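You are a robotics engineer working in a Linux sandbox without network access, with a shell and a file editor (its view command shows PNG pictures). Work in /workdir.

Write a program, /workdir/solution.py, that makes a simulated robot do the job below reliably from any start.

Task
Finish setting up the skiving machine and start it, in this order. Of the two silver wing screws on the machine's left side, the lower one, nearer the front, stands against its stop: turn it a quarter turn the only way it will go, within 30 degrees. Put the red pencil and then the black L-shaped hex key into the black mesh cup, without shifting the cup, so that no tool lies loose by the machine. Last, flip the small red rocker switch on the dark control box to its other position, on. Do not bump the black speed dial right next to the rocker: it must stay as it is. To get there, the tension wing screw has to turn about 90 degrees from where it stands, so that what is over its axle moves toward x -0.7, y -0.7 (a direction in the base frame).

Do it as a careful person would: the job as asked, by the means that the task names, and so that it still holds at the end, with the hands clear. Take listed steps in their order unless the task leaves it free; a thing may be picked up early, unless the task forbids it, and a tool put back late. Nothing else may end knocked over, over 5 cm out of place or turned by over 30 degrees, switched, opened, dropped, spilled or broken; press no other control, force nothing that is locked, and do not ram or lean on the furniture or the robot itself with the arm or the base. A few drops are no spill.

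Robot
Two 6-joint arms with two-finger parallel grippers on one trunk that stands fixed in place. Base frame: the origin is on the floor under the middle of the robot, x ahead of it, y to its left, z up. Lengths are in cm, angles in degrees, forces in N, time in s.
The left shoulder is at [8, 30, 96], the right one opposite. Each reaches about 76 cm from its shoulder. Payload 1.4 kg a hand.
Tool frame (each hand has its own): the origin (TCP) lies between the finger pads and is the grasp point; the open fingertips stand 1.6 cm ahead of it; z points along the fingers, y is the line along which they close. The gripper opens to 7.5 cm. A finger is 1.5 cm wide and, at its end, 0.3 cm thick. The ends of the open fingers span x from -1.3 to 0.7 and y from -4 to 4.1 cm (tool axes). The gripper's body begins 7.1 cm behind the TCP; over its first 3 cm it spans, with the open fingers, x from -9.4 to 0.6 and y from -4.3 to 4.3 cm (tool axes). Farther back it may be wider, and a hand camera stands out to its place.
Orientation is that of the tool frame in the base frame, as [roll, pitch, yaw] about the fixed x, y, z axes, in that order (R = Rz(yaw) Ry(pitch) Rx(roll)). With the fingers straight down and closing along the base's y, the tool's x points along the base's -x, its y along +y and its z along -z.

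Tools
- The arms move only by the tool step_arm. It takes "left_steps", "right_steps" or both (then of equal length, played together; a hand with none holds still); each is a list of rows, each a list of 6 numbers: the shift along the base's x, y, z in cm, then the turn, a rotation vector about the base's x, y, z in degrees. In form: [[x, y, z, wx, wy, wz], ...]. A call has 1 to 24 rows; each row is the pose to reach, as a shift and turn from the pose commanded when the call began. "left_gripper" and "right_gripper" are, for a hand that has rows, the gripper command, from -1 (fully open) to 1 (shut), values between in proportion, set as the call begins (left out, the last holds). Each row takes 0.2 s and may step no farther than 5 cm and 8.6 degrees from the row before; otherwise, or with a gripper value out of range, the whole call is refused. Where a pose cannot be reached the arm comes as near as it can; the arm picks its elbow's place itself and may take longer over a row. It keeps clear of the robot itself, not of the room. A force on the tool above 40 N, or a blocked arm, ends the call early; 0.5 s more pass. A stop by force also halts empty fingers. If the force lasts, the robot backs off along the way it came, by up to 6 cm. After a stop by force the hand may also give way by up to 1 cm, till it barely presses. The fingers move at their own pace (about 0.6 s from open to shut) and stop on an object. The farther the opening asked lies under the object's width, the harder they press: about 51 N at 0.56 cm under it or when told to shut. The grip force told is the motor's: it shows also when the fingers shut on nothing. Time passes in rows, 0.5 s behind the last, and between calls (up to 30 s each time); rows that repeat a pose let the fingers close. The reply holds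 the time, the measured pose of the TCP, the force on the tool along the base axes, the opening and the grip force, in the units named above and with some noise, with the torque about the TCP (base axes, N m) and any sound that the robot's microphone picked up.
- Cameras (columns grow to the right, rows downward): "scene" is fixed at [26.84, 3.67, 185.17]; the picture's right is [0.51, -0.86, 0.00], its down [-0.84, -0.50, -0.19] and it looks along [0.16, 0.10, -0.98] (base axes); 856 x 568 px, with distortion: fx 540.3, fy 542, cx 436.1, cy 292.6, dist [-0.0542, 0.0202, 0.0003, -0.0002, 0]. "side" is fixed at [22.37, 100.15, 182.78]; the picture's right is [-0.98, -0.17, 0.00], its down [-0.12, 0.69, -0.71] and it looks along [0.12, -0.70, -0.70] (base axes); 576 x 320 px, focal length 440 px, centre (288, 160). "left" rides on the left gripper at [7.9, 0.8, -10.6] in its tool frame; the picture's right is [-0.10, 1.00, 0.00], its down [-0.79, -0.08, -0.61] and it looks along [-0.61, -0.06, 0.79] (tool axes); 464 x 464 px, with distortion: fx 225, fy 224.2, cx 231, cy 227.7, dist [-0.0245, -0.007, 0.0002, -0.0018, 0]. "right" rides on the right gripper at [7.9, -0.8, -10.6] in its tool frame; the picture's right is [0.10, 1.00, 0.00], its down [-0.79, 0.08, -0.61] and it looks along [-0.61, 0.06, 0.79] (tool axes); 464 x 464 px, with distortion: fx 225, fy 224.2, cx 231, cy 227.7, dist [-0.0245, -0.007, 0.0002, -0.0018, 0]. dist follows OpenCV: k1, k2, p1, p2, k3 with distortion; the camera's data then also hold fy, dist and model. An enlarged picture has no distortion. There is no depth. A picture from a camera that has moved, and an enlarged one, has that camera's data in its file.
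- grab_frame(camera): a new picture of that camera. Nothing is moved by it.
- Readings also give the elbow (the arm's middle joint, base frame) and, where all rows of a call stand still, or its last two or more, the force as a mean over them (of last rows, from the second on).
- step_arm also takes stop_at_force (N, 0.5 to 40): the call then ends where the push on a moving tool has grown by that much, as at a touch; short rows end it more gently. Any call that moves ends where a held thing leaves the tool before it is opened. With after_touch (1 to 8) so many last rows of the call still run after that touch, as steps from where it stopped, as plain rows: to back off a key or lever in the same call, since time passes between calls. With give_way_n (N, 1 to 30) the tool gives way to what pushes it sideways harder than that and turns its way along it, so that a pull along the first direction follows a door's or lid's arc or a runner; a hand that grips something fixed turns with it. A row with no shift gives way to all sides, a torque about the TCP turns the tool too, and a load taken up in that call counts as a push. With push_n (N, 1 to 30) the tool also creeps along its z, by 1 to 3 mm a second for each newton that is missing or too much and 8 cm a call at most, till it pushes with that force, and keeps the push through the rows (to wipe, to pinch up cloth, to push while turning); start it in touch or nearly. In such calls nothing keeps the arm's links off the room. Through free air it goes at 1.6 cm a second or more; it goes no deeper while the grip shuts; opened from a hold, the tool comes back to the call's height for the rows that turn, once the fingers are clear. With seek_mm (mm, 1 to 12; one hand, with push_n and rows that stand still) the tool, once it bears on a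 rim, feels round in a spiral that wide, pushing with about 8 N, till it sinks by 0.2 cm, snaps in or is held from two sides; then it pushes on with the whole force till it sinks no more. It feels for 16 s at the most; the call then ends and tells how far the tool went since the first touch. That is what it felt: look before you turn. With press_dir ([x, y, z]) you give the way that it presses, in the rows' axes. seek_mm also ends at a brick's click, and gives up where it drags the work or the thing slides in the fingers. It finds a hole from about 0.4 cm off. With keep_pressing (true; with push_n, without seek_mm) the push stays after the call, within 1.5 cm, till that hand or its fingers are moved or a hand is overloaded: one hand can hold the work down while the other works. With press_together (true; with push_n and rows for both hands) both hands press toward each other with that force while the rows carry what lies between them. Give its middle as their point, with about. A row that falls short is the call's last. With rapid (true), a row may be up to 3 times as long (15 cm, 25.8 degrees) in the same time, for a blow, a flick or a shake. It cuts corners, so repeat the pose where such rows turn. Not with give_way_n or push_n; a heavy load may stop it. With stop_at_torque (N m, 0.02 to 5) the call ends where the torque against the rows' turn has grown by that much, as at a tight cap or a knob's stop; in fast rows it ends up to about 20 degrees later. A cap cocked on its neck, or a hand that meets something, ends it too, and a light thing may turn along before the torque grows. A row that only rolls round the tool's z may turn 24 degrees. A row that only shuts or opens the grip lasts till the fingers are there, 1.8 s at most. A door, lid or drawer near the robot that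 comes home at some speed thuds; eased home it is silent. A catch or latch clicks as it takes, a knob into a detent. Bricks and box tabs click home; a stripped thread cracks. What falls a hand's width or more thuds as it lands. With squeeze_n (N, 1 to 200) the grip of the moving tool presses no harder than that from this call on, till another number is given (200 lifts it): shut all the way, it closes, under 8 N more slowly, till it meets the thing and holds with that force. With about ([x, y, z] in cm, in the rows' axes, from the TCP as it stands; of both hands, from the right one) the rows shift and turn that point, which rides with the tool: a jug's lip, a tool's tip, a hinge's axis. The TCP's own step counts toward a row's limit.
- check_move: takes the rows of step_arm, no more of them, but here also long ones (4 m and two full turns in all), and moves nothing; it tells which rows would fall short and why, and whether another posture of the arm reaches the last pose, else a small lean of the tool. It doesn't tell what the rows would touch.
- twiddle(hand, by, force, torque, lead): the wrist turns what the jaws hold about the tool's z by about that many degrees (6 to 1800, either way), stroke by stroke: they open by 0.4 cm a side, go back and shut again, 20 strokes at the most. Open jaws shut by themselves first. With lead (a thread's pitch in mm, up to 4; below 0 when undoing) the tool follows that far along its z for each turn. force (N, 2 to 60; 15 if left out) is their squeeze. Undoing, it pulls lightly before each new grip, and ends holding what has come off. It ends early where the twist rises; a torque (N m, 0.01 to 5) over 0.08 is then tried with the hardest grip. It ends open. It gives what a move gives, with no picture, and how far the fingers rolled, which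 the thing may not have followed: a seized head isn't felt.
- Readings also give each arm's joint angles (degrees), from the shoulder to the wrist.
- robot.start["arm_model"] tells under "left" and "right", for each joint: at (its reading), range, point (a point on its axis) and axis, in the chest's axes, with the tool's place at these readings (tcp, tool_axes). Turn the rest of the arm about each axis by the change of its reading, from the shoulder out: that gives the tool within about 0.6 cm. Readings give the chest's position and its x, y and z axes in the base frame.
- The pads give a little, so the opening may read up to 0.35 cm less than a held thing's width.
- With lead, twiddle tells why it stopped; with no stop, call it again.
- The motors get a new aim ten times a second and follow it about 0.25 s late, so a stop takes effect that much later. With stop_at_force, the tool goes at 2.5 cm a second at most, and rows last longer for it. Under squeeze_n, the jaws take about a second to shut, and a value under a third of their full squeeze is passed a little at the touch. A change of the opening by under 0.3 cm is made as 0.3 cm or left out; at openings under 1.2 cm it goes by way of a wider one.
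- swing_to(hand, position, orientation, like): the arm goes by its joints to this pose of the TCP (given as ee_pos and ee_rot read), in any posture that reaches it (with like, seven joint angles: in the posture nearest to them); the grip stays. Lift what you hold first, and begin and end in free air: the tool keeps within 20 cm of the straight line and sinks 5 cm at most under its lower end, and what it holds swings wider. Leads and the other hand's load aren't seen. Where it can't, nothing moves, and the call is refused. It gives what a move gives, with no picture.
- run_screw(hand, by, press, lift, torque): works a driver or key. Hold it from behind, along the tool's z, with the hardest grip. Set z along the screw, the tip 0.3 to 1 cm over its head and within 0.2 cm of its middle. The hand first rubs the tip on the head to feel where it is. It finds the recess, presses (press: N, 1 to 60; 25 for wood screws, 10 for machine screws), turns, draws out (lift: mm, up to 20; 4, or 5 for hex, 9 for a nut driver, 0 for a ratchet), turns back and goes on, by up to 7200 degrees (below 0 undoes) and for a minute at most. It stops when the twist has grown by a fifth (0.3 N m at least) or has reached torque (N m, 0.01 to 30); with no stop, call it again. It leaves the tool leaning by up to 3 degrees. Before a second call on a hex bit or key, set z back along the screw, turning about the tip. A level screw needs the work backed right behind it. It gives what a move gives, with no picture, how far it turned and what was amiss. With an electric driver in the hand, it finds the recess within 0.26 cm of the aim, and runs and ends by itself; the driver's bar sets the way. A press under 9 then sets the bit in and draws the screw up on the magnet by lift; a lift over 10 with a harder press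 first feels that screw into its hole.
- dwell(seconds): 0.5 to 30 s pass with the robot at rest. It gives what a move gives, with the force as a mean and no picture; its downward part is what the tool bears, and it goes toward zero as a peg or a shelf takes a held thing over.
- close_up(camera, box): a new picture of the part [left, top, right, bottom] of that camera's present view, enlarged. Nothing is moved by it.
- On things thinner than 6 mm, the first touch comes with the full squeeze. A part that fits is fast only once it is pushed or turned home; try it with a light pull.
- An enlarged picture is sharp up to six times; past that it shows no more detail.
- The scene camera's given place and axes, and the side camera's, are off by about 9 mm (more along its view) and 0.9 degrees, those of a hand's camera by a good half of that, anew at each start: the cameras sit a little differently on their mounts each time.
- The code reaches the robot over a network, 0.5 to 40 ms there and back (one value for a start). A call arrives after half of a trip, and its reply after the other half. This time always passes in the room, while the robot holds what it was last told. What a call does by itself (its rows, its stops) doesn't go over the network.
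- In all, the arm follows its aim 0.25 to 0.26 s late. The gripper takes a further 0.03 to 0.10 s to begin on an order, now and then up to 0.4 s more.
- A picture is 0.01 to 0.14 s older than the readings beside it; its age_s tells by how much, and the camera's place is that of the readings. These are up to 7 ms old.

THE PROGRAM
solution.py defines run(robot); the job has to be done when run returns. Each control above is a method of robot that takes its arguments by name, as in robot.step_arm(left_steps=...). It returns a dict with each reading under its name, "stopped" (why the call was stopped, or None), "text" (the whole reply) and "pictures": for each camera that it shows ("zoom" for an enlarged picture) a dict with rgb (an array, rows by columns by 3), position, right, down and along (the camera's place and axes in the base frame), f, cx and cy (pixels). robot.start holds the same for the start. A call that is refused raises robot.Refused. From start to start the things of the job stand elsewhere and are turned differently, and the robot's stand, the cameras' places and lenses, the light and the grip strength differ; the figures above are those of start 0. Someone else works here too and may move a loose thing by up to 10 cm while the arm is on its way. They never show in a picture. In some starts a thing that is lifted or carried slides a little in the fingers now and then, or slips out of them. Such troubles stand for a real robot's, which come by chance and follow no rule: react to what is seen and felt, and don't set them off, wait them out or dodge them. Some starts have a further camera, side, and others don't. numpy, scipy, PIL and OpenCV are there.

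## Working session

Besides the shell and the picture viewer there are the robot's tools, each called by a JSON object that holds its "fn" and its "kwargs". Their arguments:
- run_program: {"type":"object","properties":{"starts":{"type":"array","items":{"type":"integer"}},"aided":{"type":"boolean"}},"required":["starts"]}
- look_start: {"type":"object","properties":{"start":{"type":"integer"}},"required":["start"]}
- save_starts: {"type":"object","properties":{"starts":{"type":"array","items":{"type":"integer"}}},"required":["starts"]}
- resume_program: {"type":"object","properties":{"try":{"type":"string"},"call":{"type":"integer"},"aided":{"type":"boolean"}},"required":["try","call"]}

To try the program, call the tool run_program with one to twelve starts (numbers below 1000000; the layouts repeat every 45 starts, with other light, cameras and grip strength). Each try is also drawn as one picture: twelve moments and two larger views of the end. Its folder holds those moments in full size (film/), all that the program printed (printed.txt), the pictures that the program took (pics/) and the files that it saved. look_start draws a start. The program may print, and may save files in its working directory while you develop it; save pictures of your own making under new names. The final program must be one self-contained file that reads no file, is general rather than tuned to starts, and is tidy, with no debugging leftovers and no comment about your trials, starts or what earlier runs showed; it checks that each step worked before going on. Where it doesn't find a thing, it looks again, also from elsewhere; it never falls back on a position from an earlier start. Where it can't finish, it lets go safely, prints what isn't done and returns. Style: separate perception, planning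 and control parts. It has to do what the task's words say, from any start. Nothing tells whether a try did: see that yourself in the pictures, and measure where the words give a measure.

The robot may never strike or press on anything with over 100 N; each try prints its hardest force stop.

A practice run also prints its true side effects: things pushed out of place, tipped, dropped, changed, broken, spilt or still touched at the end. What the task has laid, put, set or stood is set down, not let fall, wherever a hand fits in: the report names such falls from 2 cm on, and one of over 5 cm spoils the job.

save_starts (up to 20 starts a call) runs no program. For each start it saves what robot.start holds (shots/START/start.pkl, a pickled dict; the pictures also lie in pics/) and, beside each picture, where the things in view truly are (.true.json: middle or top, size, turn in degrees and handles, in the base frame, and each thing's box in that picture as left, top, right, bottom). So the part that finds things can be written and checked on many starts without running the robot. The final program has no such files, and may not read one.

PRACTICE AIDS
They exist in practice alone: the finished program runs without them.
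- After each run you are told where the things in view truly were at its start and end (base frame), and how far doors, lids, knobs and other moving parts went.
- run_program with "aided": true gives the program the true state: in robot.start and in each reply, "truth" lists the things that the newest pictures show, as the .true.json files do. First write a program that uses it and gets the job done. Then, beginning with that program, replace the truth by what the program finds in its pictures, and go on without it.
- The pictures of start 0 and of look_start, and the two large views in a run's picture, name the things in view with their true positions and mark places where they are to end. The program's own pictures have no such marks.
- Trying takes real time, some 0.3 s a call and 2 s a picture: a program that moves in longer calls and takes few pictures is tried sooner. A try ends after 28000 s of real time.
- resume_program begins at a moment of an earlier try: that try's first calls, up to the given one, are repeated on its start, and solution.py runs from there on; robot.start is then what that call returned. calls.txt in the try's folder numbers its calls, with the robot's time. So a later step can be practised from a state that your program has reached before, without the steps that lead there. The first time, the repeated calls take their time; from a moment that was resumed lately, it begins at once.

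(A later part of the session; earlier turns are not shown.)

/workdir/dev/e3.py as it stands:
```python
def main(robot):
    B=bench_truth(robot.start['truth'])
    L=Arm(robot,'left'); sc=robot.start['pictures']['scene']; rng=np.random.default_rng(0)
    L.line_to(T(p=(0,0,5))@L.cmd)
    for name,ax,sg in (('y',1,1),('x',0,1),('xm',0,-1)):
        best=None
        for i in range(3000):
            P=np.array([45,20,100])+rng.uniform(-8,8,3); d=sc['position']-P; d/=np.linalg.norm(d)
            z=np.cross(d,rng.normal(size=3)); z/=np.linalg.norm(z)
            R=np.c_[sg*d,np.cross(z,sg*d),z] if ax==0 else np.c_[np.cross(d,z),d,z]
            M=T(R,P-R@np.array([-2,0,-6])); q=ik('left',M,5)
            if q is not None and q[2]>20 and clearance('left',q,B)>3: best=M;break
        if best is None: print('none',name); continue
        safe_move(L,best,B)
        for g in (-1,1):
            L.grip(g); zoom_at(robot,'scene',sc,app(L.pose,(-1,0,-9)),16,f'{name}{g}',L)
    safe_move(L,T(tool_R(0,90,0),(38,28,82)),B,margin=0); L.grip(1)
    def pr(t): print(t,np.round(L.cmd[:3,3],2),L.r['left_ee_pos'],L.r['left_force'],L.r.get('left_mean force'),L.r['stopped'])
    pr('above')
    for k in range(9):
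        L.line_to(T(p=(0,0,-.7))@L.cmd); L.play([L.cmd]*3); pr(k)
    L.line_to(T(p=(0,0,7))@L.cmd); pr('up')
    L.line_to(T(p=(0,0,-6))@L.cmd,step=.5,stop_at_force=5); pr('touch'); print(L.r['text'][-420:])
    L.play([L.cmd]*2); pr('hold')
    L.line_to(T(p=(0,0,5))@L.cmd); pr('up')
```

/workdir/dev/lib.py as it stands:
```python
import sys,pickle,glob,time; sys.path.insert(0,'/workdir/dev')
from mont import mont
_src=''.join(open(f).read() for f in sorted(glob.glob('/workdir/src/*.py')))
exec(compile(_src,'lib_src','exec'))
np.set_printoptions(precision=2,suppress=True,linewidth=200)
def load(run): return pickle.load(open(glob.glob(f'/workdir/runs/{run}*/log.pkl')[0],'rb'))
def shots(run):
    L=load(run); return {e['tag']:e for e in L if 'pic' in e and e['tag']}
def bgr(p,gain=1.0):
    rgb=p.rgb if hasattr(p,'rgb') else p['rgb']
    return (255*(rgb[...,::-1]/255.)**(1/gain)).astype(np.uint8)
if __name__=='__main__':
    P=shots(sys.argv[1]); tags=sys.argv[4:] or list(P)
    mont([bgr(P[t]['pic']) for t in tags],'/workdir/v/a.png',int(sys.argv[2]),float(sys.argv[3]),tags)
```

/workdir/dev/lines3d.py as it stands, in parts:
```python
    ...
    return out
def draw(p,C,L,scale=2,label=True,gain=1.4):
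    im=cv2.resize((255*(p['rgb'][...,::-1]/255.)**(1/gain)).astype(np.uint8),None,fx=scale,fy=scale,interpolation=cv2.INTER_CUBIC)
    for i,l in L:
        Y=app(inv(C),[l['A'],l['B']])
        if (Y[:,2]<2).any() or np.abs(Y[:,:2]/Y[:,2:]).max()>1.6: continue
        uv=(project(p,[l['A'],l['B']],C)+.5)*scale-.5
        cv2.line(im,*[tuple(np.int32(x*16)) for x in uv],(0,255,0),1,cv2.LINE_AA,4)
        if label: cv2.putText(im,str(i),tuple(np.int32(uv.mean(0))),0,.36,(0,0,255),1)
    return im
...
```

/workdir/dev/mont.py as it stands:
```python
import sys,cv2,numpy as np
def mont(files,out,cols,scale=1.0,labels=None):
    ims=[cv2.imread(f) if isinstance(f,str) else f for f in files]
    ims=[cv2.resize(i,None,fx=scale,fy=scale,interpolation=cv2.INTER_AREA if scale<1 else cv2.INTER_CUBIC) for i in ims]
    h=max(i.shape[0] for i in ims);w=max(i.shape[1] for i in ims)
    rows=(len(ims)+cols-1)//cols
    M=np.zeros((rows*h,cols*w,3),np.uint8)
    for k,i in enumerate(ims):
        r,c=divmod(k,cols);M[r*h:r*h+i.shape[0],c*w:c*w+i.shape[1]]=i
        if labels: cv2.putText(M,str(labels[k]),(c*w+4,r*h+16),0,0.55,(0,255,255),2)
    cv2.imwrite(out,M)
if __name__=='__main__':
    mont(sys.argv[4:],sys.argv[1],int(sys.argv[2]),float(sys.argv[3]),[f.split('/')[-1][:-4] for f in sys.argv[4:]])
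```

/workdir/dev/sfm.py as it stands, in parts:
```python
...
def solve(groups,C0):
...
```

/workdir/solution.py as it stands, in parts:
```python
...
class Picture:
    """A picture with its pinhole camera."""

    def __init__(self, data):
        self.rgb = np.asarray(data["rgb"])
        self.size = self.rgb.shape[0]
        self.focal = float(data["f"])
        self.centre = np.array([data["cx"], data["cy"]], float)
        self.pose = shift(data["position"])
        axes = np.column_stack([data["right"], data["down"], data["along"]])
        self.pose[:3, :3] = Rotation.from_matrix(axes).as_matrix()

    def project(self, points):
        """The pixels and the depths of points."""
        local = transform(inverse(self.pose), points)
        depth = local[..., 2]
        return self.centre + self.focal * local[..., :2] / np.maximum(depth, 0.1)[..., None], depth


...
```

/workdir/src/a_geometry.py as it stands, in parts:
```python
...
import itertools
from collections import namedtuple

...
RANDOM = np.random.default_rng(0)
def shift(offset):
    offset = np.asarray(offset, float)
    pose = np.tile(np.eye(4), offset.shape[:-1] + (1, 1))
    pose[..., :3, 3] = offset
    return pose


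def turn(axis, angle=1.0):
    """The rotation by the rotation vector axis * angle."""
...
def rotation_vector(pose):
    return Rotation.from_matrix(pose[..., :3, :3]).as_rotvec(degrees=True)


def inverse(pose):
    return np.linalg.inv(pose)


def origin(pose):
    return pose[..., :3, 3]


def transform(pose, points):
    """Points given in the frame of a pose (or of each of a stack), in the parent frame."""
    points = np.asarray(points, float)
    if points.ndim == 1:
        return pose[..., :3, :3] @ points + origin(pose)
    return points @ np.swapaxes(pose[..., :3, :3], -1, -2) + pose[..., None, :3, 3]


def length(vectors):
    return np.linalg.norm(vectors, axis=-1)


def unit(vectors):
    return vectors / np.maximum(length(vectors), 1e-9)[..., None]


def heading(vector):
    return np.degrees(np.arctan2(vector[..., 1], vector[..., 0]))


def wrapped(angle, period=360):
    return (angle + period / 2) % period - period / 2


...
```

{"fn": "run_program", "kwargs": {"starts": [0,22,1,5,13,31,20,11], "aided": true}}

```text
start 0: the program ran to its end; ended at 74 s after 77 calls; force stops 0; side effects: none; picture: runs/009_start0/film.png
truly, at the start (base frame, cm): tension wing screw middle [57.5, 49.8, 83.3], turned to -180.0 degrees (shut -180.0, open 180.0); pencil middle [30.2, 19.0, 78.4], turned -52.0 degrees; pen pot middle [58.3, -9.8, 82.9], turned 157.0 degrees; hex key middle [38.7, 3.9, 78.2], turned 4.0 degrees; skiver switch middle [74.6, 0.6, 83.1], turned to 9.0 degrees (shut 9.0, open -9.0); speed dial middle [78.1, -3.1, 83.4], turned to -45.0 degrees (shut -45.0, open 45.0); chestnut trial strip middle [37.8, 34.3, 78.1], turned -49.0 degrees; tan leather offcut middle [42.9, 25.9, 78.1], turned -15.0 degrees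; roller tilt knob middle [48.5, 37.6, 82.9], turned to 0.0 degrees (shut -180.0, open 180.0); brown leather middle [53.6, 35.3, 87.9], turned to 0.6 degrees (shut 0.0, open 80.0); small knurled knob middle [54.2, 33.5, 83.9], turned to 0.0 degrees (shut -180.0, open 180.0); tan leather pocket middle [55.6, 37.3, 89.2], turned -45.0 degrees; tan leather pocket middle [29.3, 40.7, 78.4], turned -41.0 degrees; brown leather middle [27.3, 38.3, 78.4], turned to -0.0 degrees (shut 0.0, open 80.0); brown leather middle [31.3, 42.9, 78.4], turned to -0.0 degrees (shut 0.0, open 80.0); brown leather middle [57.5, 39.2, 90.4], turned to -0.5 degrees (shut 0.0, open 80.0)
truly, at the end (base frame, cm): tension wing screw middle [57.5, 49.8, 83.3], turned to -180.0 degrees (shut -180.0, open 180.0); pencil middle [30.2, 19.0, 78.4], turned -52.0 degrees; pen pot middle [58.3, -9.8, 82.9], turned 157.0 degrees; hex key middle [38.7, 3.9, 78.2], turned 4.0 degrees; skiver switch middle [74.6, 0.6, 83.1], turned to 9.0 degrees (shut 9.0, open -9.0); speed dial middle [78.1, -3.1, 83.4], turned to -45.0 degrees (shut -45.0, open 45.0); tan leather offcut middle [42.9, 25.9, 78.1], turned -15.0 degrees; chestnut leather offcut middle [63.7, 7.1, 78.1], turned -95.0 degrees; wide knurled knob middle [60.8, 25.7, 81.3], turned to 0.0 degrees (shut -180.0, open 180.0); spindle feed knob middle [64.5, 21.4, 80.8], turned to 0.0 degrees (shut -180.0, open 180.0); brown leather middle [53.6, 35.3, 87.9], turned to 0.6 degrees (shut 0.0, open 80.0); foot lift lever middle [57.7, 37.5, 103.7], turned to -0.0 degrees (shut 0.0, open 60.0); small knurled knob middle [54.2, 33.5, 83.9], turned to 0.0 degrees (shut -180.0, open 180.0); tan leather pocket middle [55.6, 37.3, 89.2], turned -45.0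 degrees; roller tilt knob middle [48.5, 37.6, 82.9], turned to 0.0 degrees (shut -180.0, open 180.0); presser foot middle [62.5, 38.1, 95.3], slid to 0.06 (shut 0.0, open 0.8)
truly, parts that move: tension wing screw turns from -180 (shut) to 180 (open) degrees: -180 at the start, -180 to -180 on the way, -180 at the end; skiver switch turns from 9 (shut) to -9 (open) degrees: 9 at the start, 9 to 9 on the way, 9 at the end; speed dial turns from -45 (shut) to 45 (open) degrees: -45 at the start, -45 to -45 on the way, -45 at the end; roller tilt knob turns from -180 (shut) to 180 (open) degrees: 0 at the start, 0 to 0 on the way, 0 at the end; brown leather turns from 0 (shut) to 80 (open) degrees: 0.6 at the start, 0.6 to 0.6 on the way, 0.6 at the end; small knurled knob turns from -180 (shut) to 180 (open) degrees: 0 at the start, 0 to 0 on the way, 0 at the end; brown leather turns from 0 (shut) to 80 (open) degrees: -0 at the start, -0 to -0 on the way, -0 at the end; brown leather turns from 0 (shut) to 80 (open) degrees: -0 at the start, -0 to -0 on the way, -0 at the end

start 22: the program ran to its end; ended at 71 s after 72 calls; force stops 0; side effects: none; picture: runs/009_start22/film.png
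truly, at the start (base frame, cm): tension wing screw middle [43.4, 71.0, 83.3], turned to -180.0 degrees (shut -180.0, open 180.0); pencil middle [22.9, 39.3, 78.4], turned -22.0 degrees; pen pot middle [50.4, 26.5, 82.9], turned 153.0 degrees; hex key middle [20.2, 23.4, 78.2], turned 50.0 degrees; skiver switch middle [60.4, 21.8, 83.1], turned to 9.0 degrees (shut 9.0, open -9.0); speed dial middle [63.9, 18.1, 83.4], turned to -45.0 degrees (shut -45.0, open 45.0); brown leather middle [17.2, 64.1, 78.4], turned to -0.0 degrees (shut 0.0, open 80.0); tan leather pocket middle [15.2, 61.9, 78.4], turned -41.0 degrees; brown leather middle [19.5, 67.4, 78.4], turned to -0.0 degrees (shut 0.0, open 80.0); chestnut trial strip middle [23.7, 55.5, 78.1], turned -49.0 degrees; brown leather middle [13.2, 59.6, 78.4], turned to -0.0 degrees (shut 0.0, open 80.0); chestnut leather pocket middle [21.9, 69.3, 78.4], turned -52.0 degrees; brown leather middle [24.3, 71.1, 78.4], turned to -0.0 degrees (shut 0.0, open 80.0); roller tilt knob middle [34.4, 58.8, 82.9], turned to 0.0 degrees (shut -180.0, open 180.0); roller height knob middle [34.6, 59.0, 80.1], turned to 0.0 degrees (shut -180.0, open 180.0); brown leather middle [27.5, 73.5, 78.4], turned to 0.0 degrees (shut 0.0, open 80.0)
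truly, at the end (base frame, cm): tension wing screw middle [43.4, 71.0, 83.3], turned to -180.0 degrees (shut -180.0, open 180.0); pencil middle [22.9, 39.3, 78.4], turned -22.0 degrees; pen pot middle [50.4, 26.5, 82.9], turned 153.0 degrees; hex key middle [20.2, 23.4, 78.2], turned 50.0 degrees; skiver switch middle [60.4, 21.8, 83.1], turned to 9.0 degrees (shut 9.0, open -9.0); speed dial middle [63.9, 18.1, 83.4], turned to -45.0 degrees (shut -45.0, open 45.0); wide knurled knob middle [46.6, 46.9, 81.3], turned to 0.0 degrees (shut -180.0, open 180.0); spindle feed knob middle [50.4, 42.6, 80.8], turned to 0.0 degrees (shut -180.0, open 180.0); brown leather middle [39.5, 56.5, 87.9], turned to 0.6 degrees (shut 0.0, open 80.0); foot lift lever middle [43.6, 58.7, 103.7], turned to -0.0 degrees (shut 0.0, open 60.0); small knurled knob middle [40.0, 54.7, 83.9], turned to 0.0 degrees (shut -180.0, open 180.0); tan leather pocket middle [41.5, 58.5, 89.2], turned -45.0 degrees; chestnut leather offcut middle [56.5, 35.2, 78.1], turned -93.0 degrees; tan leather offcut middle [35.9, 54.3, 78.1], turned -15.0 degrees; presser foot middle [48.3, 59.3, 95.3], slid to 0.06 (shut 0.0, open 0.8); roller tilt knob middle [34.4, 58.8, 82.9], turned to 0.0 degrees (shut -180.0, open 180.0)
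truly, parts that move: tension wing screw turns from -180 (shut) to 180 (open) degrees: -180 at the start, -180 to -180 on the way, -180 at the end; skiver switch turns from 9 (shut) to -9 (open) degrees: 9 at the start, 9 to 9 on the way, 9 at the end; speed dial turns from -45 (shut) to 45 (open) degrees: -45 at the start, -45 to -45 on the way, -45 at the end; brown leather turns from 0 (shut) to 80 (open) degrees: -0 at the start, -0 to -0 on the way, -0 at the end; brown leather turns from 0 (shut) to 80 (open) degrees: -0 at the start, -0 to -0 on the way, -0 at the end; brown leather turns from 0 (shut) to 80 (open) degrees: -0 at the start, -0 to -0 on the way, -0 at the end; brown leather turns from 0 (shut) to 80 (open) degrees: -0 at the start, -0 to -0 on the way, -0 at the end; roller tilt knob turns from -180 (shut) to 180 (open) degrees: 0 at the start, 0 to 0 on the way, 0 at the end
no pose

start 1: the program ran to its end; ended at 78 s after 76 calls; force stops 0; side effects: none; picture: runs/009_start1/film.png
truly, at the start (base frame, cm): tension wing screw middle [75.9, 14.5, 83.3], turned to -180.0 degrees (shut -180.0, open 180.0); pencil middle [26.2, 15.5, 78.4], turned -24.0 degrees; pen pot middle [33.7, -24.2, 82.9], turned -158.0 degrees; hex key middle [20.3, 0.9, 78.2], turned -101.0 degrees; skiver switch middle [53.2, -32.3, 83.1], turned to 9.0 degrees (shut 9.0, open -9.0); speed dial middle [53.0, -37.4, 83.4], turned to -45.0 degrees (shut -45.0, open 45.0); brown leather middle [46.4, 27.8, 78.4], turned to -0.0 degrees (shut 0.0, open 80.0); tan leather pocket middle [49.5, 28.0, 78.4], turned -86.0 degrees; chestnut leather offcut middle [45.3, -20.0, 78.1], turned -140.0 degrees; brown leather middle [52.5, 28.2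, 78.4], turned to -0.0 degrees (shut 0.0, open 80.0); brown leather middle [56.5, 28.9, 78.4], turned to -0.0 degrees (shut 0.0, open 80.0); chestnut trial strip middle [51.0, 17.5, 78.1], turned -94.0 degrees; chestnut leather pocket middle [59.5, 28.5, 78.4], turned -97.0 degrees; tan leather offcut middle [43.8, 8.0, 78.1], turned -60.0 degrees; brown leather middle [62.5, 28.1, 78.4], turned to -0.0 degrees (shut 0.0, open 80.0); roller tilt knob middle [60.9, 12.3, 82.9], turned to 0.0 degrees (shut -180.0, open 180.0)
truly, at the end (base frame, cm): tension wing screw middle [75.9, 14.5, 83.3], turned to -180.0 degrees (shut -180.0, open 180.0); pencil middle [26.2, 15.5, 78.4], turned -24.0 degrees; pen pot middle [33.7, -24.2, 82.9], turned -158.0 degrees; hex key middle [20.3, 0.9, 78.2], turned -101.0 degrees; skiver switch middle [53.2, -32.3, 83.1], turned to 9.0 degrees (shut 9.0, open -9.0); speed dial middle [53.0, -37.4, 83.4], turned to -45.0 degrees (shut -45.0, open 45.0); tan leather offcut middle [43.8, 8.0, 78.1], turned -60.0 degrees; chestnut leather offcut middle [45.3, -20.0, 78.1], turned -140.0 degrees; wide knurled knob middle [61.2, -4.8, 81.3], turned to 0.0 degrees (shut -180.0, open 180.0); brown leather middle [62.9, 7.0, 87.9], turned to 0.6 degrees (shut 0.0, open 80.0); spindle feed knob middle [60.8, -10.5, 80.8], turned to 0.0 degrees (shut -180.0, open 180.0); small knurled knob middle [62.0, 5.4, 83.9], turned to 0.0 degrees (shut -180.0, open 180.0); foot lift lever middle [67.3, 5.7, 103.7], turned to -0.0 degrees (shut 0.0, open 60.0); tan leather pocket middle [65.7, 7.0, 89.2], turned -90.0 degrees; chestnut trial strip middle [51.0, 17.5, 78.1], turned -94.0 degrees; roller tilt knob middle [60.9, 12.3, 82.9], turned to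 0.0 degrees (shut -180.0, open 180.0)
truly, parts that move: tension wing screw turns from -180 (shut) to 180 (open) degrees: -180 at the start, -180 to -180 on the way, -180 at the end; skiver switch turns from 9 (shut) to -9 (open) degrees: 9 at the start, 9 to 9 on the way, 9 at the end; speed dial turns from -45 (shut) to 45 (open) degrees: -45 at the start, -45 to -45 on the way, -45 at the end; brown leather turns from 0 (shut) to 80 (open) degrees: -0 at the start, -0 to -0 on the way, -0 at the end; brown leather turns from 0 (shut) to 80 (open) degrees: -0 at the start, -0 to -0 on the way, -0 at the end; brown leather turns from 0 (shut) to 80 (open) degrees: -0 at the start, -0 to -0 on the way, -0 at the end; brown leather turns from 0 (shut) to 80 (open) degrees: -0 at the start, -0 to -0 on the way, -0 at the end; roller tilt knob turns from -180 (shut) to 180 (open) degrees: 0 at the start, 0 to 0 on the way, 0 at the end

start 5: the program ran to its end; ended at 77 s after 77 calls; force stops 0; side effects: none; picture: runs/009_start5/film.png
truly, at the start (base frame, cm): tension wing screw middle [57.5, 56.9, 83.3], turned to -180.0 degrees (shut -180.0, open 180.0); pencil middle [22.3, 21.8, 78.4], turned -151.0 degrees; pen pot middle [48.5, -0.4, 82.9], turned 120.0 degrees; hex key middle [32.0, 5.3, 78.2], turned -141.0 degrees; skiver switch middle [74.6, 7.7, 83.1], turned to 9.0 degrees (shut 9.0, open -9.0); speed dial middle [78.1, 4.0, 83.4], turned to -45.0 degrees (shut -45.0, open 45.0); tan back panel middle [27.1, 68.8, 78.4], turned -43.0 degrees; gridded work mat middle [21.9, 69.3, 78.1], turned -45.0 degrees; brown leather middle [33.6, 53.3, 78.4], turned to -0.0 degrees (shut 0.0, open 80.0); brown leather middle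 [31.3, 50.0, 78.4], turned to -0.0 degrees (shut 0.0, open 80.0); chestnut leather pocket middle [36.1, 55.2, 78.4], turned -52.0 degrees; tan leather pocket middle [29.3, 47.7, 78.4], turned -41.0 degrees; brown leather middle [38.4, 57.0, 78.4], turned to -0.0 degrees (shut 0.0, open 80.0); brown leather middle [27.3, 45.4, 78.4], turned to -0.0 degrees (shut 0.0, open 80.0); brown leather middle [41.7, 59.4, 78.4], turned to 0.0 degrees (shut 0.0, open 80.0); black leather middle [38.0, 70.6, 78.4], turned to 0.0 degrees (shut 0.0, open 80.0)
truly, at the end (base frame, cm): tension wing screw middle [57.5, 56.9, 83.3], turned to -180.0 degrees (shut -180.0, open 180.0); pencil middle [22.3, 21.8, 78.4], turned -151.0 degrees; pen pot middle [48.5, -0.4, 82.9], turned 120.0 degrees; hex key middle [32.0, 5.3, 78.2], turned -141.0 degrees; skiver switch middle [74.6, 7.7, 83.1], turned to 9.0 degrees (shut 9.0, open -9.0); speed dial middle [78.1, 4.0, 83.4], turned to -45.0 degrees (shut -45.0, open 45.0); tan leather offcut middle [42.7, 32.8, 78.1], turned -15.0 degrees; chestnut leather offcut middle [63.6, 14.1, 78.1], turned -95.0 degrees; wide knurled knob middle [60.8, 32.8, 81.3], turned to 0.0 degrees (shut -180.0, open 180.0); spindle feed knob middle [64.5, 28.5, 80.8], turned to 0.0 degrees (shut -180.0, open 180.0); brown leather middle [53.6, 42.4, 87.9], turned to 0.6 degrees (shut 0.0, open 80.0); small knurled knob middle [54.2, 40.6, 83.9], turned to 0.0 degrees (shut -180.0, open 180.0); foot lift lever middle [57.7, 44.5, 103.7], turned to -0.0 degrees (shut 0.0, open 60.0); tan leather pocket middle [55.6, 44.4, 89.2], turned -45.0 degrees; roller tilt knob middle [48.5, 44.7, 82.9], turned to 0.0 degrees (shut -180.0, open 180.0); chestnut trial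 strip middle [37.8, 41.4, 78.1], turned -49.0 degrees
truly, parts that move: tension wing screw turns from -180 (shut) to 180 (open) degrees: -180 at the start, -180 to -180 on the way, -180 at the end; skiver switch turns from 9 (shut) to -9 (open) degrees: 9 at the start, 9 to 9 on the way, 9 at the end; speed dial turns from -45 (shut) to 45 (open) degrees: -45 at the start, -45 to -45 on the way, -45 at the end; brown leather turns from 0 (shut) to 80 (open) degrees: -0 at the start, -0 to -0 on the way, -0 at the end; brown leather turns from 0 (shut) to 80 (open) degrees: -0 at the start, -0 to -0 on the way, -0 at the end; brown leather turns from 0 (shut) to 80 (open) degrees: -0 at the start, -0 to -0 on the way, -0 at the end; brown leather turns from 0 (shut) to 80 (open) degrees: -0 at the start, -0 to -0 on the way, -0 at the end; brown leather turns from 0 (shut) to 80 (open) degrees: 0 at the start, 0 to 0 on the way, 0 at the end

start 13: the program ran to its end; ended at 84 s after 78 calls; force stops 0; side effects: none; picture: runs/009_start13/film.png
truly, at the start (base frame, cm): tension wing screw middle [75.9, 9.5, 83.3], turned to -180.0 degrees (shut -180.0, open 180.0); pencil middle [33.0, 19.1, 78.4], turned 129.0 degrees; pen pot middle [48.6, -10.9, 82.9], turned 47.0 degrees; hex key middle [24.3, -1.7, 78.2], turned -155.0 degrees; skiver switch middle [53.2, -37.3, 83.1], turned to 9.0 degrees (shut 9.0, open -9.0); speed dial middle [53.0, -42.4, 83.4], turned to -45.0 degrees (shut -45.0, open 45.0); brown leather middle [46.4, 22.8, 78.4], turned to -0.0 degrees (shut 0.0, open 80.0); tan leather pocket middle [49.5, 23.0, 78.4], turned -86.0 degrees; brown leather middle [52.5, 23.2, 78.4], turned to -0.0 degrees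 (shut 0.0, open 80.0); brown leather middle [56.5, 23.9, 78.4], turned to -0.0 degrees (shut 0.0, open 80.0); chestnut leather offcut middle [55.0, -20.3, 78.1], turned -140.0 degrees; chestnut leather pocket middle [59.5, 23.5, 78.4], turned -97.0 degrees; chestnut trial strip middle [51.0, 12.5, 78.1], turned -94.0 degrees; brown leather middle [62.5, 23.1, 78.4], turned to -0.0 degrees (shut 0.0, open 80.0); gridded work mat middle [59.5, 43.5, 78.1], turned -90.0 degrees; spindle feed knob middle [60.8, -15.5, 80.8], turned to 0.0 degrees (shut -180.0, open 180.0)
truly, at the end (base frame, cm): tension wing screw middle [75.9, 9.5, 83.3], turned to -180.0 degrees (shut -180.0, open 180.0); pencil middle [33.0, 19.1, 78.4], turned 129.0 degrees; pen pot middle [48.6, -10.9, 82.9], turned 47.0 degrees; hex key middle [24.3, -1.7, 78.2], turned -155.0 degrees; skiver switch middle [53.2, -37.3, 83.1], turned to 9.0 degrees (shut 9.0, open -9.0); speed dial middle [53.0, -42.4, 83.4], turned to -45.0 degrees (shut -45.0, open 45.0); chestnut leather offcut middle [55.0, -20.3, 78.1], turned -140.0 degrees; spindle feed knob middle [60.8, -15.5, 80.8], turned to 0.0 degrees (shut -180.0, open 180.0); wide knurled knob middle [61.2, -9.8, 81.3], turned to 0.0 degrees (shut -180.0, open 180.0); tan leather offcut middle [53.5, 7.7, 78.1], turned -60.0 degrees; brown leather middle [62.9, 2.0, 87.9], turned to 0.6 degrees (shut 0.0, open 80.0); small knurled knob middle [62.0, 0.4, 83.9], turned to 0.0 degrees (shut -180.0, open 180.0); chestnut trial strip middle [51.0, 12.5, 78.1], turned -94.0 degrees; foot lift lever middle [67.3, 0.7, 103.7], turned to -0.0 degrees (shut 0.0, open 60.0)
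truly, parts that move: tension wing screw turns from -180 (shut) to 180 (open) degrees: -180 at the start, -180 to -180 on the way, -180 at the end; skiver switch turns from 9 (shut) to -9 (open) degrees: 9 at the start, 9 to 9 on the way, 9 at the end; speed dial turns from -45 (shut) to 45 (open) degrees: -45 at the start, -45 to -45 on the way, -45 at the end; brown leather turns from 0 (shut) to 80 (open) degrees: -0 at the start, -0 to -0 on the way, -0 at the end; brown leather turns from 0 (shut) to 80 (open) degrees: -0 at the start, -0 to -0 on the way, -0 at the end; brown leather turns from 0 (shut) to 80 (open) degrees: -0 at the start, -0 to -0 on the way, -0 at the end; brown leather turns from 0 (shut) to 80 (open) degrees: -0 at the start, -0 to -0 on the way, -0 at the end; spindle feed knob turns from -180 (shut) to 180 (open) degrees: 0 at the start, 0 to 0 on the way, 0 at the end

start 31: the program ran to its end; ended at 72 s after 71 calls; force stops 0; side effects: none; picture: runs/009_start31/film.png
truly, at the start (base frame, cm): tension wing screw middle [50.5, 63.9, 83.3], turned to -180.0 degrees (shut -180.0, open 180.0); pencil middle [21.8, 30.0, 78.4], turned 141.0 degrees; pen pot middle [53.8, 11.7, 82.9], turned 33.0 degrees; hex key middle [20.9, 19.2, 78.2], turned 112.0 degrees; skiver switch middle [67.5, 14.8, 83.1], turned to 9.0 degrees (shut 9.0, open -9.0); speed dial middle [71.0, 11.0, 83.4], turned to -45.0 degrees (shut -45.0, open 45.0); brown leather middle [24.2, 57.0, 78.4], turned to -0.0 degrees (shut 0.0, open 80.0); brown leather middle [26.6, 60.3, 78.4], turned to -0.0 degrees (shut 0.0, open 80.0); tan leather pocket middle [22.3, 54.8, 78.4], turned -41.0 degrees; brown leather middle [20.3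, 52.5, 78.4], turned to -0.0 degrees (shut 0.0, open 80.0); chestnut leather pocket middle [29.0, 62.2, 78.4], turned -52.0 degrees; brown leather middle [31.3, 64.1, 78.4], turned to -0.0 degrees (shut 0.0, open 80.0); tan back panel middle [20.0, 75.9, 78.4], turned -43.0 degrees; gridded work mat middle [14.8, 76.4, 78.1], turned -45.0 degrees; brown leather middle [34.6, 66.5, 78.4], turned to 0.0 degrees (shut 0.0, open 80.0); chestnut trial strip middle [30.8, 48.4, 78.1], turned -49.0 degrees
truly, at the end (base frame, cm): tension wing screw middle [50.5, 63.9, 83.3], turned to -180.0 degrees (shut -180.0, open 180.0); pencil middle [21.8, 30.0, 78.4], turned 141.0 degrees; pen pot middle [53.8, 11.7, 82.9], turned 33.0 degrees; hex key middle [20.9, 19.2, 78.2], turned 112.0 degrees; skiver switch middle [67.5, 14.8, 83.1], turned to 9.0 degrees (shut 9.0, open -9.0); speed dial middle [71.0, 11.0, 83.4], turned to -45.0 degrees (shut -45.0, open 45.0); chestnut leather offcut middle [57.8, 22.5, 78.1], turned -95.0 degrees; tan leather offcut middle [37.0, 41.2, 78.1], turned -15.0 degrees; wide knurled knob middle [53.7, 39.9, 81.3], turned to 0.0 degrees (shut -180.0, open 180.0); spindle feed knob middle [57.5, 35.5, 80.8], turned to 0.0 degrees (shut -180.0, open 180.0); brown leather middle [46.6, 49.5, 87.9], turned to 0.6 degrees (shut 0.0, open 80.0); foot lift lever middle [50.6, 51.6, 103.7], turned to -0.0 degrees (shut 0.0, open 60.0); small knurled knob middle [47.1, 47.7, 83.9], turned to 0.0 degrees (shut -180.0, open 180.0); tan leather pocket middle [48.5, 51.4, 89.2], turned -45.0 degrees; roller tilt knob middle [41.4, 51.7, 82.9], turned to 0.0 degrees (shut -180.0, open 180.0); presser foot middle [55.4, 52.2, 95.3], slid to 0.06 (shut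 0.0, open 0.8)
truly, parts that move: tension wing screw turns from -180 (shut) to 180 (open) degrees: -180 at the start, -180 to -180 on the way, -180 at the end; skiver switch turns from 9 (shut) to -9 (open) degrees: 9 at the start, 9 to 9 on the way, 9 at the end; speed dial turns from -45 (shut) to 45 (open) degrees: -45 at the start, -45 to -45 on the way, -45 at the end; brown leather turns from 0 (shut) to 80 (open) degrees: -0 at the start, -0 to -0 on the way, -0 at the end; brown leather turns from 0 (shut) to 80 (open) degrees: -0 at the start, -0 to -0 on the way, -0 at the end; brown leather turns from 0 (shut) to 80 (open) degrees: -0 at the start, -0 to -0 on the way, -0 at the end; brown leather turns from 0 (shut) to 80 (open) degrees: -0 at the start, -0 to -0 on the way, -0 at the end; brown leather turns from 0 (shut) to 80 (open) degrees: 0 at the start, 0 to 0 on the way, 0 at the end
no pose

start 20: the program ran to its end; ended at 76 s after 74 calls; force stops 0; side effects: none; picture: runs/009_start20/film.png
truly, at the start (base frame, cm): tension wing screw middle [75.9, 14.5, 83.3], turned to -180.0 degrees (shut -180.0, open 180.0); pencil middle [42.1, 8.0, 78.4], turned -83.0 degrees; pen pot middle [45.3, -17.1, 82.9], turned -121.0 degrees; hex key middle [23.1, -10.2, 78.2], turned 83.0 degrees; skiver switch middle [53.2, -32.3, 83.1], turned to 9.0 degrees (shut 9.0, open -9.0); speed dial middle [53.0, -37.4, 83.4], turned to -45.0 degrees (shut -45.0, open 45.0); brown leather middle [46.4, 27.8, 78.4], turned to -0.0 degrees (shut 0.0, open 80.0); tan leather pocket middle [49.5, 28.0, 78.4], turned -86.0 degrees; brown leather middle [52.5, 28.2, 78.4], turned to -0.0 degrees (shut 0.0, open 80.0); brown leather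 middle [56.5, 28.9, 78.4], turned to -0.0 degrees (shut 0.0, open 80.0); chestnut trial strip middle [51.0, 17.5, 78.1], turned -94.0 degrees; chestnut leather offcut middle [55.0, -22.9, 78.1], turned -140.0 degrees; chestnut leather pocket middle [59.5, 28.5, 78.4], turned -97.0 degrees; brown leather middle [62.5, 28.1, 78.4], turned to -0.0 degrees (shut 0.0, open 80.0); roller tilt knob middle [60.9, 12.3, 82.9], turned to 0.0 degrees (shut -180.0, open 180.0); brown leather middle [66.5, 27.5, 78.4], turned to 0.0 degrees (shut 0.0, open 80.0)
truly, at the end (base frame, cm): tension wing screw middle [75.9, 14.5, 83.3], turned to -180.0 degrees (shut -180.0, open 180.0); pencil middle [42.1, 8.0, 78.4], turned -83.0 degrees; pen pot middle [45.3, -17.1, 82.9], turned -121.0 degrees; hex key middle [23.1, -10.2, 78.2], turned 83.0 degrees; skiver switch middle [53.2, -32.3, 83.1], turned to 9.0 degrees (shut 9.0, open -9.0); speed dial middle [53.0, -37.4, 83.4], turned to -45.0 degrees (shut -45.0, open 45.0); tan leather offcut middle [53.5, 5.1, 78.1], turned -60.0 degrees; chestnut leather offcut middle [55.0, -22.9, 78.1], turned -140.0 degrees; spindle feed knob middle [60.8, -10.5, 80.8], turned to 0.0 degrees (shut -180.0, open 180.0); wide knurled knob middle [61.2, -4.8, 81.3], turned to 0.0 degrees (shut -180.0, open 180.0); brown leather middle [62.9, 7.0, 87.9], turned to 0.6 degrees (shut 0.0, open 80.0); small knurled knob middle [62.0, 5.4, 83.9], turned to 0.0 degrees (shut -180.0, open 180.0); chestnut trial strip middle [51.0, 17.5, 78.1], turned -94.0 degrees; foot lift lever middle [67.3, 5.7, 103.7], turned to -0.0 degrees (shut 0.0, open 60.0); tan leather pocket middle [65.7, 7.0, 89.2], turned -90.0 degrees; roller tilt knob middle [60.9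, 12.3, 82.9], turned to 0.0 degrees (shut -180.0, open 180.0)
truly, parts that move: tension wing screw turns from -180 (shut) to 180 (open) degrees: -180 at the start, -180 to -180 on the way, -180 at the end; skiver switch turns from 9 (shut) to -9 (open) degrees: 9 at the start, 9 to 9 on the way, 9 at the end; speed dial turns from -45 (shut) to 45 (open) degrees: -45 at the start, -45 to -45 on the way, -45 at the end; brown leather turns from 0 (shut) to 80 (open) degrees: -0 at the start, -0 to -0 on the way, -0 at the end; brown leather turns from 0 (shut) to 80 (open) degrees: -0 at the start, -0 to -0 on the way, -0 at the end; brown leather turns from 0 (shut) to 80 (open) degrees: -0 at the start, -0 to -0 on the way, -0 at the end; brown leather turns from 0 (shut) to 80 (open) degrees: -0 at the start, -0 to -0 on the way, -0 at the end; roller tilt knob turns from -180 (shut) to 180 (open) degrees: 0 at the start, 0 to 0 on the way, 0 at the end
no pose

start 11: the program ran to its end; ended at 73 s after 68 calls; force stops 0; side effects: none; picture: runs/009_start11/film.png
truly, at the start (base frame, cm): tension wing screw middle [43.4, 63.9, 83.3], turned to -180.0 degrees (shut -180.0, open 180.0); pencil middle [23.8, 26.9, 78.4], turned 39.0 degrees; pen pot middle [46.0, -3.5, 82.9], turned -43.0 degrees; hex key middle [26.5, 16.3, 78.2], turned 173.0 degrees; skiver switch middle [60.4, 14.8, 83.1], turned to 9.0 degrees (shut 9.0, open -9.0); speed dial middle [63.9, 11.0, 83.4], turned to -45.0 degrees (shut -45.0, open 45.0); brown leather middle [19.5, 60.3, 78.4], turned to -0.0 degrees (shut 0.0, open 80.0); chestnut leather pocket middle [21.9, 62.2, 78.4], turned -52.0 degrees; brown leather middle [24.3, 64.1, 78.4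], turned to -0.0 degrees (shut 0.0, open 80.0); brown leather middle [17.2, 57.0, 78.4], turned to -0.0 degrees (shut 0.0, open 80.0); brown leather middle [27.5, 66.5, 78.4], turned to 0.0 degrees (shut 0.0, open 80.0); tan leather pocket middle [15.2, 54.8, 78.4], turned -41.0 degrees; skived tan pocket middle [29.3, 68.9, 78.4], turned 144.0 degrees; brown leather middle [13.2, 52.5, 78.4], turned to -0.0 degrees (shut 0.0, open 80.0); brown leather middle [31.1, 71.3, 78.4], turned to 0.0 degrees (shut 0.0, open 80.0); chestnut trial strip middle [23.7, 48.4, 78.1], turned -49.0 degrees
truly, at the end (base frame, cm): tension wing screw middle [43.4, 63.9, 83.3], turned to -180.0 degrees (shut -180.0, open 180.0); pencil middle [23.8, 26.9, 78.4], turned 39.0 degrees; pen pot middle [46.0, -3.5, 82.9], turned -43.0 degrees; hex key middle [26.5, 16.3, 78.2], turned 173.0 degrees; skiver switch middle [60.4, 14.8, 83.1], turned to 9.0 degrees (shut 9.0, open -9.0); speed dial middle [63.9, 11.0, 83.4], turned to -45.0 degrees (shut -45.0, open 45.0); tan leather offcut middle [37.1, 38.5, 78.1], turned -15.0 degrees; spindle feed knob middle [50.4, 35.5, 80.8], turned to 0.0 degrees (shut -180.0, open 180.0); wide knurled knob middle [46.6, 39.9, 81.3], turned to 0.0 degrees (shut -180.0, open 180.0); brown leather middle [39.5, 49.5, 87.9], turned to 0.6 degrees (shut 0.0, open 80.0); foot lift lever middle [43.6, 51.6, 103.7], turned to -0.0 degrees (shut 0.0, open 60.0); small knurled knob middle [40.0, 47.7, 83.9], turned to 0.0 degrees (shut -180.0, open 180.0); tan leather pocket middle [41.5, 51.4, 89.2], turned -45.0 degrees; chestnut leather offcut middle [58.0, 19.8, 78.1], turned -95.0 degrees; presser foot middle [48.3, 52.2, 95.3], slid to 0.06 (shut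 0.0, open 0.8); brown leather middle [43.4, 53.4, 90.4], turned to -0.5 degrees (shut 0.0, open 80.0)
truly, parts that move: tension wing screw turns from -180 (shut) to 180 (open) degrees: -180 at the start, -180 to -180 on the way, -180 at the end; skiver switch turns from 9 (shut) to -9 (open) degrees: 9 at the start, 9 to 9 on the way, 9 at the end; speed dial turns from -45 (shut) to 45 (open) degrees: -45 at the start, -45 to -45 on the way, -45 at the end; brown leather turns from 0 (shut) to 80 (open) degrees: -0 at the start, -0 to -0 on the way, -0 at the end; brown leather turns from 0 (shut) to 80 (open) degrees: -0 at the start, -0 to -0 on the way, -0 at the end; brown leather turns from 0 (shut) to 80 (open) degrees: -0 at the start, -0 to -0 on the way, -0 at the end; brown leather turns from 0 (shut) to 80 (open) degrees: 0 at the start, 0 to 0 on the way, 0 at the end; brown leather turns from 0 (shut) to 80 (open) degrees: -0 at the start, -0 to -0 on the way, -0 at the end
no route
no pose
```

```bash
cd /workdir/src && cat > b_perception.py <<'EOF'


# =============================================================================
# Perception
# =============================================================================

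class Picture:
    """A picture with its pinhole camera."""

    DIRECTIONS = 16

    def __init__(self, data):
        self.rgb = np.asarray(data["rgb"])
        self.size = self.rgb.shape[0]
        self.focal = float(data["f"])
        self.centre = np.array([data["cx"], data["cy"]], float)
        self.pose = shift(data["position"])
        axes = np.column_stack([data["right"], data["down"], data["along"]])
        self.pose[:3, :3] = Rotation.from_matrix(axes).as_matrix()
        self.clear = np.ones(self.rgb.shape[:2], np.uint8)

    def project(self, points):
        """The pixels and the depths of points."""
        local = transform(inverse(self.pose), points)
        depth = local[..., 2]
        return self.centre + self.focal * local[..., :2] / np.maximum(depth, 0.1)[..., None], depth

    def hide(self, points):
        """Marks what lies behind the convex hull of points as not seen."""
        pixels, _ = self.project(points)
        cv2.fillConvexPoly(self.clear, cv2.convexHull(np.clip(pixels, -9999, 9999).astype(np.int32)), 0)

    def shows(self, pixels):
        inside = ((pixels > 2) & (pixels < self.size - 3)).all(axis=-1)
        column, row = np.moveaxis(np.clip(pixels, 0, self.size - 1).astype(int), -1, 0)
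        return inside & (self.clear[row, column] > 0)

    @cached_property
    def gradient(self):
        """The gradient of the log brightness, in units of what makes a faint edge."""
        grey = cv2.GaussianBlur(self.rgb.astype(np.float32).mean(axis=2), (0, 0), 1.0)
        level = np.log(grey + 25)
        gradient = np.dstack([cv2.Sobel(level, cv2.CV_32F, 1, 0), cv2.Sobel(level, cv2.CV_32F, 0, 1)]) / 8
        return gradient / max(0.008, 2.5 * np.percentile(length(gradient), 30))

    @cached_property
    def edge_distances(self):
        """For each direction of the gradient, every pixel's distance to such an edge."""
        across, down = (np.clip(100 * self.gradient[..., i], -3e4, 3e4).astype(np.int16) for i in (0, 1))
        edges = (cv2.Canny(across, down, 100, 200, L2gradient=True) > 0) & (self.clear > 0)
        direction, step = heading(self.gradient), 360 / self.DIRECTIONS
        others = [~edges | (np.abs(wrapped(direction - step * k)) > step) for k in range(self.DIRECTIONS)]
        return [cv2.distanceTransform(other.astype(np.uint8), cv2.DIST_L2, 3) for other in others]

    def edge_nearness(self, tolerance):
        """How much nearer each pixel is to an edge of each direction than its surroundings are."""
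        maps = [np.exp(-(np.minimum(distance / tolerance, 5)) ** 2 / 2) for distance in self.edge_distances]
        width = int(10 * tolerance) + 10
        return np.array([near - 0.7 * cv2.blur(near, (width, width)) for near in maps]) * self.clear


def sample(image, pixels):
    """An image's values at a table of pixels."""
    pixels = pixels.astype(np.float32)
    return cv2.remap(image, pixels[..., 0], pixels[..., 1], cv2.INTER_LINEAR, borderMode=cv2.BORDER_REPLICATE)


def right_of(directions):
    return directions[..., ::-1] * (-1, 1)


def points_along(edges, counts):
    """Evenly spread points on edges, each with a second point a little farther along."""
    index = np.repeat(np.arange(len(edges)), counts)
    fraction = np.concatenate([(np.arange(count) + 0.5) / count for count in counts])
    start, way = edges[index, 0], edges[index, 1] - edges[index, 0]
    points = start + fraction[:, None] * way
    return np.stack([points, points + 0.1 * unit(way)]), index


def disturbance(values):
    """The pose for six values: a shift and a rotation vector."""
    return shift(values[..., :3]) @ turn(values[..., 3:])


def rank_poses(picture, edges, poses, tolerance):
    """How well the edges of a model lie on those of the picture, at each of the poses."""
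    sizes = length(edges[:, 1] - edges[:, 0])
    points, _ = points_along(edges, np.clip(np.sqrt(sizes).round().astype(int), 1, 4))
    nearness, scores = picture.edge_nearness(tolerance), []
    for part in np.array_split(poses, len(poses) // 2000 + 1):
        pixels, ahead = (picture.project(transform(part, p))[0] for p in points)
        direction = np.round(heading(right_of(ahead - pixels)) * picture.DIRECTIONS / 360).astype(int)
        column, row = np.moveaxis(np.clip(pixels, 0, picture.size - 1).round().astype(int), -1, 0)
        seen = picture.shows(pixels)
        total = (nearness[direction % picture.DIRECTIONS, row, column] * seen).sum(axis=1)
        scores.append(total / np.sqrt(seen.sum(axis=1) + 10))
    return np.concatenate(scores)


def measure_edges(picture, edges, pose, reach):
    """Looks across a model's edges for the picture's edges.

    Gives the points tried, their normals in the picture, the offsets of what was
    found (nan for nothing) and the edges that the points belong to.
    """
    ends, depths = picture.project(transform(pose, edges))
    counts = np.clip(length(ends[:, 1] - ends[:, 0]) / 7, 1, 10).astype(int)
    points, index = points_along(edges, counts)
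    points = transform(pose, points)
    (pixels, ahead), _ = picture.project(points)
    seen = picture.shows(pixels) & (depths[index].min(axis=1) > 2)
    points, pixels, normals = points[0, seen], pixels[seen], right_of(unit(ahead - pixels)[seen])
    if not seen.any():
        return points, normals, np.empty(0), index[seen]
    steps = np.arange(-reach - 1, reach + 2)
    gradient = sample(picture.gradient, pixels[:, None] + steps[:, None] * normals[:, None])
    across = (gradient * normals[:, None]).sum(axis=-1)
    before, middle, after = across[:, :-2], across[:, 1:-1], across[:, 2:]
    is_edge = (middle >= before) & (middle > after) & (middle > 1) & (middle > 0.88 * length(gradient[:, 1:-1]))
    merit = is_edge * np.sqrt(np.abs(middle)) * np.exp(-(steps[1:-1] / reach) ** 2)
    best = np.arange(len(merit)), merit.argmax(axis=1)
    bend = np.minimum(before[best] - 2 * middle[best] + after[best], -1e-6)
    offsets = steps[1:-1][best[1]] + (before[best] - after[best]) / (2 * bend)
    return points, normals, np.where(is_edge[best], offsets, np.nan), index[seen]


Fit = namedtuple("Fit", "pose found share")


def fit_edges(views, start, expected, doubt, reaches=(8, 6, 4, 3, 2, 2)):
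    """Refines a model's pose on (picture, edges) pairs that were taken from one camera pose.

    The fit begins at start. It leans toward expected as far as the doubt about
    that (cm, degrees, at the camera) warrants.
    """
    camera, pose = views[0][0].pose, start
    stiffness = 1 / np.repeat(doubt, 3) ** 2
    for reach in reaches:
        slopes, offsets = [], []
        for picture, edges in views:
            points, normals, found, _ = measure_edges(picture, edges, pose, reach)
            local = transform(inverse(camera), points)
            by_shift = np.column_stack([normals, -(normals * local[:, :2]).sum(axis=1) / local[:, 2]])
            by_shift *= picture.focal / local[:, 2:]
            slopes.append(np.hstack([by_shift, np.radians(np.cross(local, by_shift))]))
            offsets.append(found)
        tried = np.concatenate(offsets)
        slopes, offsets = np.vstack(slopes)[np.isfinite(tried)], tried[np.isfinite(tried)]
        strayed = inverse(camera) @ pose @ inverse(expected) @ camera
        strayed, step = np.concatenate([origin(strayed), rotation_vector(strayed)]), np.zeros(6)
        for _ in range(3):
            weighted = slopes.T * 0.25 / (1 + ((offsets - slopes @ step) / (0.4 * reach)) ** 2) ** 2
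            step = np.linalg.solve(weighted @ slopes + np.diag(stiffness), weighted @ offsets - stiffness * strayed)
        pose = camera @ disturbance(step) @ inverse(camera) @ pose
    found = int((np.abs(offsets - slopes @ step) < 1.2).sum())
    return Fit(pose, found, found / max(len(tried), 1))


def best_fit(views, candidates, tolerance, expected, doubt):
    """Fits a model from the most promising of many candidate poses."""
    picture, edges = views[0]
    marks = np.array([edges.min(axis=(0, 1)), edges.max(axis=(0, 1)), edges[0, 0]])
    leaders = candidates[np.argsort(-rank_poses(picture, edges, candidates, tolerance))[:300]]
    fits = []
    while len(leaders) and len(fits) < 8:
        first = leaders[0]
        fits.append(fit_edges(views, first, first if expected is None else expected, doubt))
        pixels, _ = picture.project(transform(leaders, marks))
        leaders = leaders[length(pixels - pixels[0]).max(axis=1) > 2 * tolerance]
    return max(fits, key=lambda fit: fit.found * fit.share)


def refind(views, expected, doubt):
    """Fits a model that is about at the expected pose."""
    camera = views[0][0].pose
    errors = disturbance(RANDOM.normal(size=(6000, 6)) * np.repeat(doubt, 3) * RANDOM.uniform(0.3, 1.3, (6000, 1)))
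    return best_fit(views, camera @ errors @ inverse(camera) @ expected, 4, expected, doubt)
EOF
sed -i 's/^from collections import namedtuple/from collections import namedtuple\nfrom functools import cached_property/' a_geometry.py
python3 - <<'EOF'
s=open('a_geometry.py').read()
s=s.replace('''    points = np.asarray(points, float)
    if points.ndim == 1:
        return pose[..., :3, :3] @ points + origin(pose)
''','''    points = np.asarray(points, float)
    if points.ndim == 1:
        return pose[..., :3, :3] @ points + origin(pose)
''')
open('a_geometry.py','w').write(s)
EOF
cd ../dev; cat >> lib.py <<'EOF'
def draw(p,E,pose,scale=2,gain=1.3,labels=None,col=(0,255,0),im=None):
    if im is None: im=cv2.resize(bgr(p,gain),None,fx=scale,fy=scale,interpolation=cv2.INTER_CUBIC)
    uv,z=p.project(transform(pose,E)); uv=(uv+.5)*scale-.5
    for i,(e,d) in enumerate(zip(uv,z)):
        if d.min()<2 or np.abs(e).max()>5000: continue
        cv2.line(im,*[tuple(np.int32(x*16)) for x in e],col,1,cv2.LINE_AA,4)
        if labels is not None: cv2.putText(im,str(labels[i]),tuple(np.int32(e.mean(0))),0,.36,(0,0,255),1)
    return im
def read_pose(r,hand):
    M=shift(r[hand+'_ee_pos']); M[:3,:3]=Rotation.from_euler('xyz',r[hand+'_ee_rot'],degrees=True).as_matrix(); return M
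def hull_hide(p,e):
    hand=e['kw']['camera']; tool=read_pose(e['read'],hand); h=e['read'][hand+'_grip_width']/2
    for s in (1,-1):
        p.hide(transform(tool,[(x,s*(h+y),z) for x,y,z in ((1.2,-.4,2.2),(1.2,.8,2.2),(-9.5,-.6,-5),(1,-.4,-6),(1,3,-5),(-9.5,3,-5),(1,3,-8))]))
    p.hide(transform(tool,[(x,y,z) for x in (1.2,-9) for y in (-4.8,4.8) for z in (-5.3,-12)]))
def getpic(e):
    p=Picture(e['pic']); hull_hide(p,e); return p
RUNS=['008_start8']+[f'009_start{s}' for s in (0,22,1,5,13,31,20,11)]
def runM(run): return [e for e in load(run+'/../'+run) if e['kind']=='M'][0]['M']
EOF
python3 - <<'EOF'
s=open('/workdir/dev/lib.py').read()
a=s.index("if __name__=='__main__':"); b=s.index("def draw(")
s=s[:a]+s[b:]+s[a:b]
s=s.replace("def load(run): return pickle.load(open(glob.glob(f'/workdir/runs/{run}*/log.pkl')[0],'rb'))","def load(run): return pickle.load(open((glob.glob(f'/workdir/runs/{run}/log.pkl') or glob.glob(f'/workdir/runs/{run}*/log.pkl'))[0],'rb'))").replace("load(run+'/../'+run)","load(run)")
open('/workdir/dev/lib.py','w').write(s)
EOF
cat > t2.py <<'EOF'
from lib import *
L=pickle.load(open('lines0.pkl','rb'))
E0=np.array([(l['A'],l['B']) if l['pol']>0 else (l['B'],l['A']) for l in L if abs(l['pol'])>.7])-(0,0,83.3)
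print(len(E0))
S=shots('008');M=runM('008')
for sg in (1,-1):
    E=E0[:,::sg]
    for t in ('v0','v1','v2','v3','p0','pf0'):
        p=getpic(S[t]);t0=time.time(); f=refind([(p,E)],M,(1,2.5)); D=inverse(p.pose)@f.pose@inverse(M)@p.pose
        print(sg,t,f.found,round(f.share,2),origin(D),rotation_vector(D),round(time.time()-t0,1))
EOF
python3 t2.py
```

```text
364
1 v0 108 0.2 [ 0.18  0.63 -0.68] [-0.69 -0.84 -0.17] 1.7
1 v1 164 0.21 [-0.02  0.02 -0.16] [ 0.05 -0.04 -0.64] 0.9
1 v2 189 0.22 [0.29 0.33 0.16] [-1.18  1.97  0.07] 1.2
1 v3 207 0.21 [ 0.84 -0.68 -0.66] [-1.13  0.44  0.52] 1.2
1 p0 174 0.19 [-0.06 -0.13 -0.07] [ 0.26 -1.22  0.42] 1.2
1 pf0 170 0.25 [-0.35  0.32  0.42] [ 2.36  2.02 -1.63] 1.2
-1 v0 287 0.52 [-0.11  0.39  0.27] [0.06 0.34 0.13] 1.1
-1 v1 496 0.64 [-0.27 -0.16 -0.11] [-0.15  0.43  0.67] 1.2
-1 v2 598 0.69 [0.58 0.46 0.34] [-0.4   0.14  0.5 ] 1.2
-1 v3 473 0.5 [ 0.72  0.13 -0.02] [-0.4   0.31  0.25] 1.3
-1 p0 420 0.47 [-0.24  0.07  0.03] [0.29 0.3  0.83] 0.9
-1 pf0 370 0.53 [-0.2  -0.08 -0.15] [-0.24  0.2   0.63] 0.9
```

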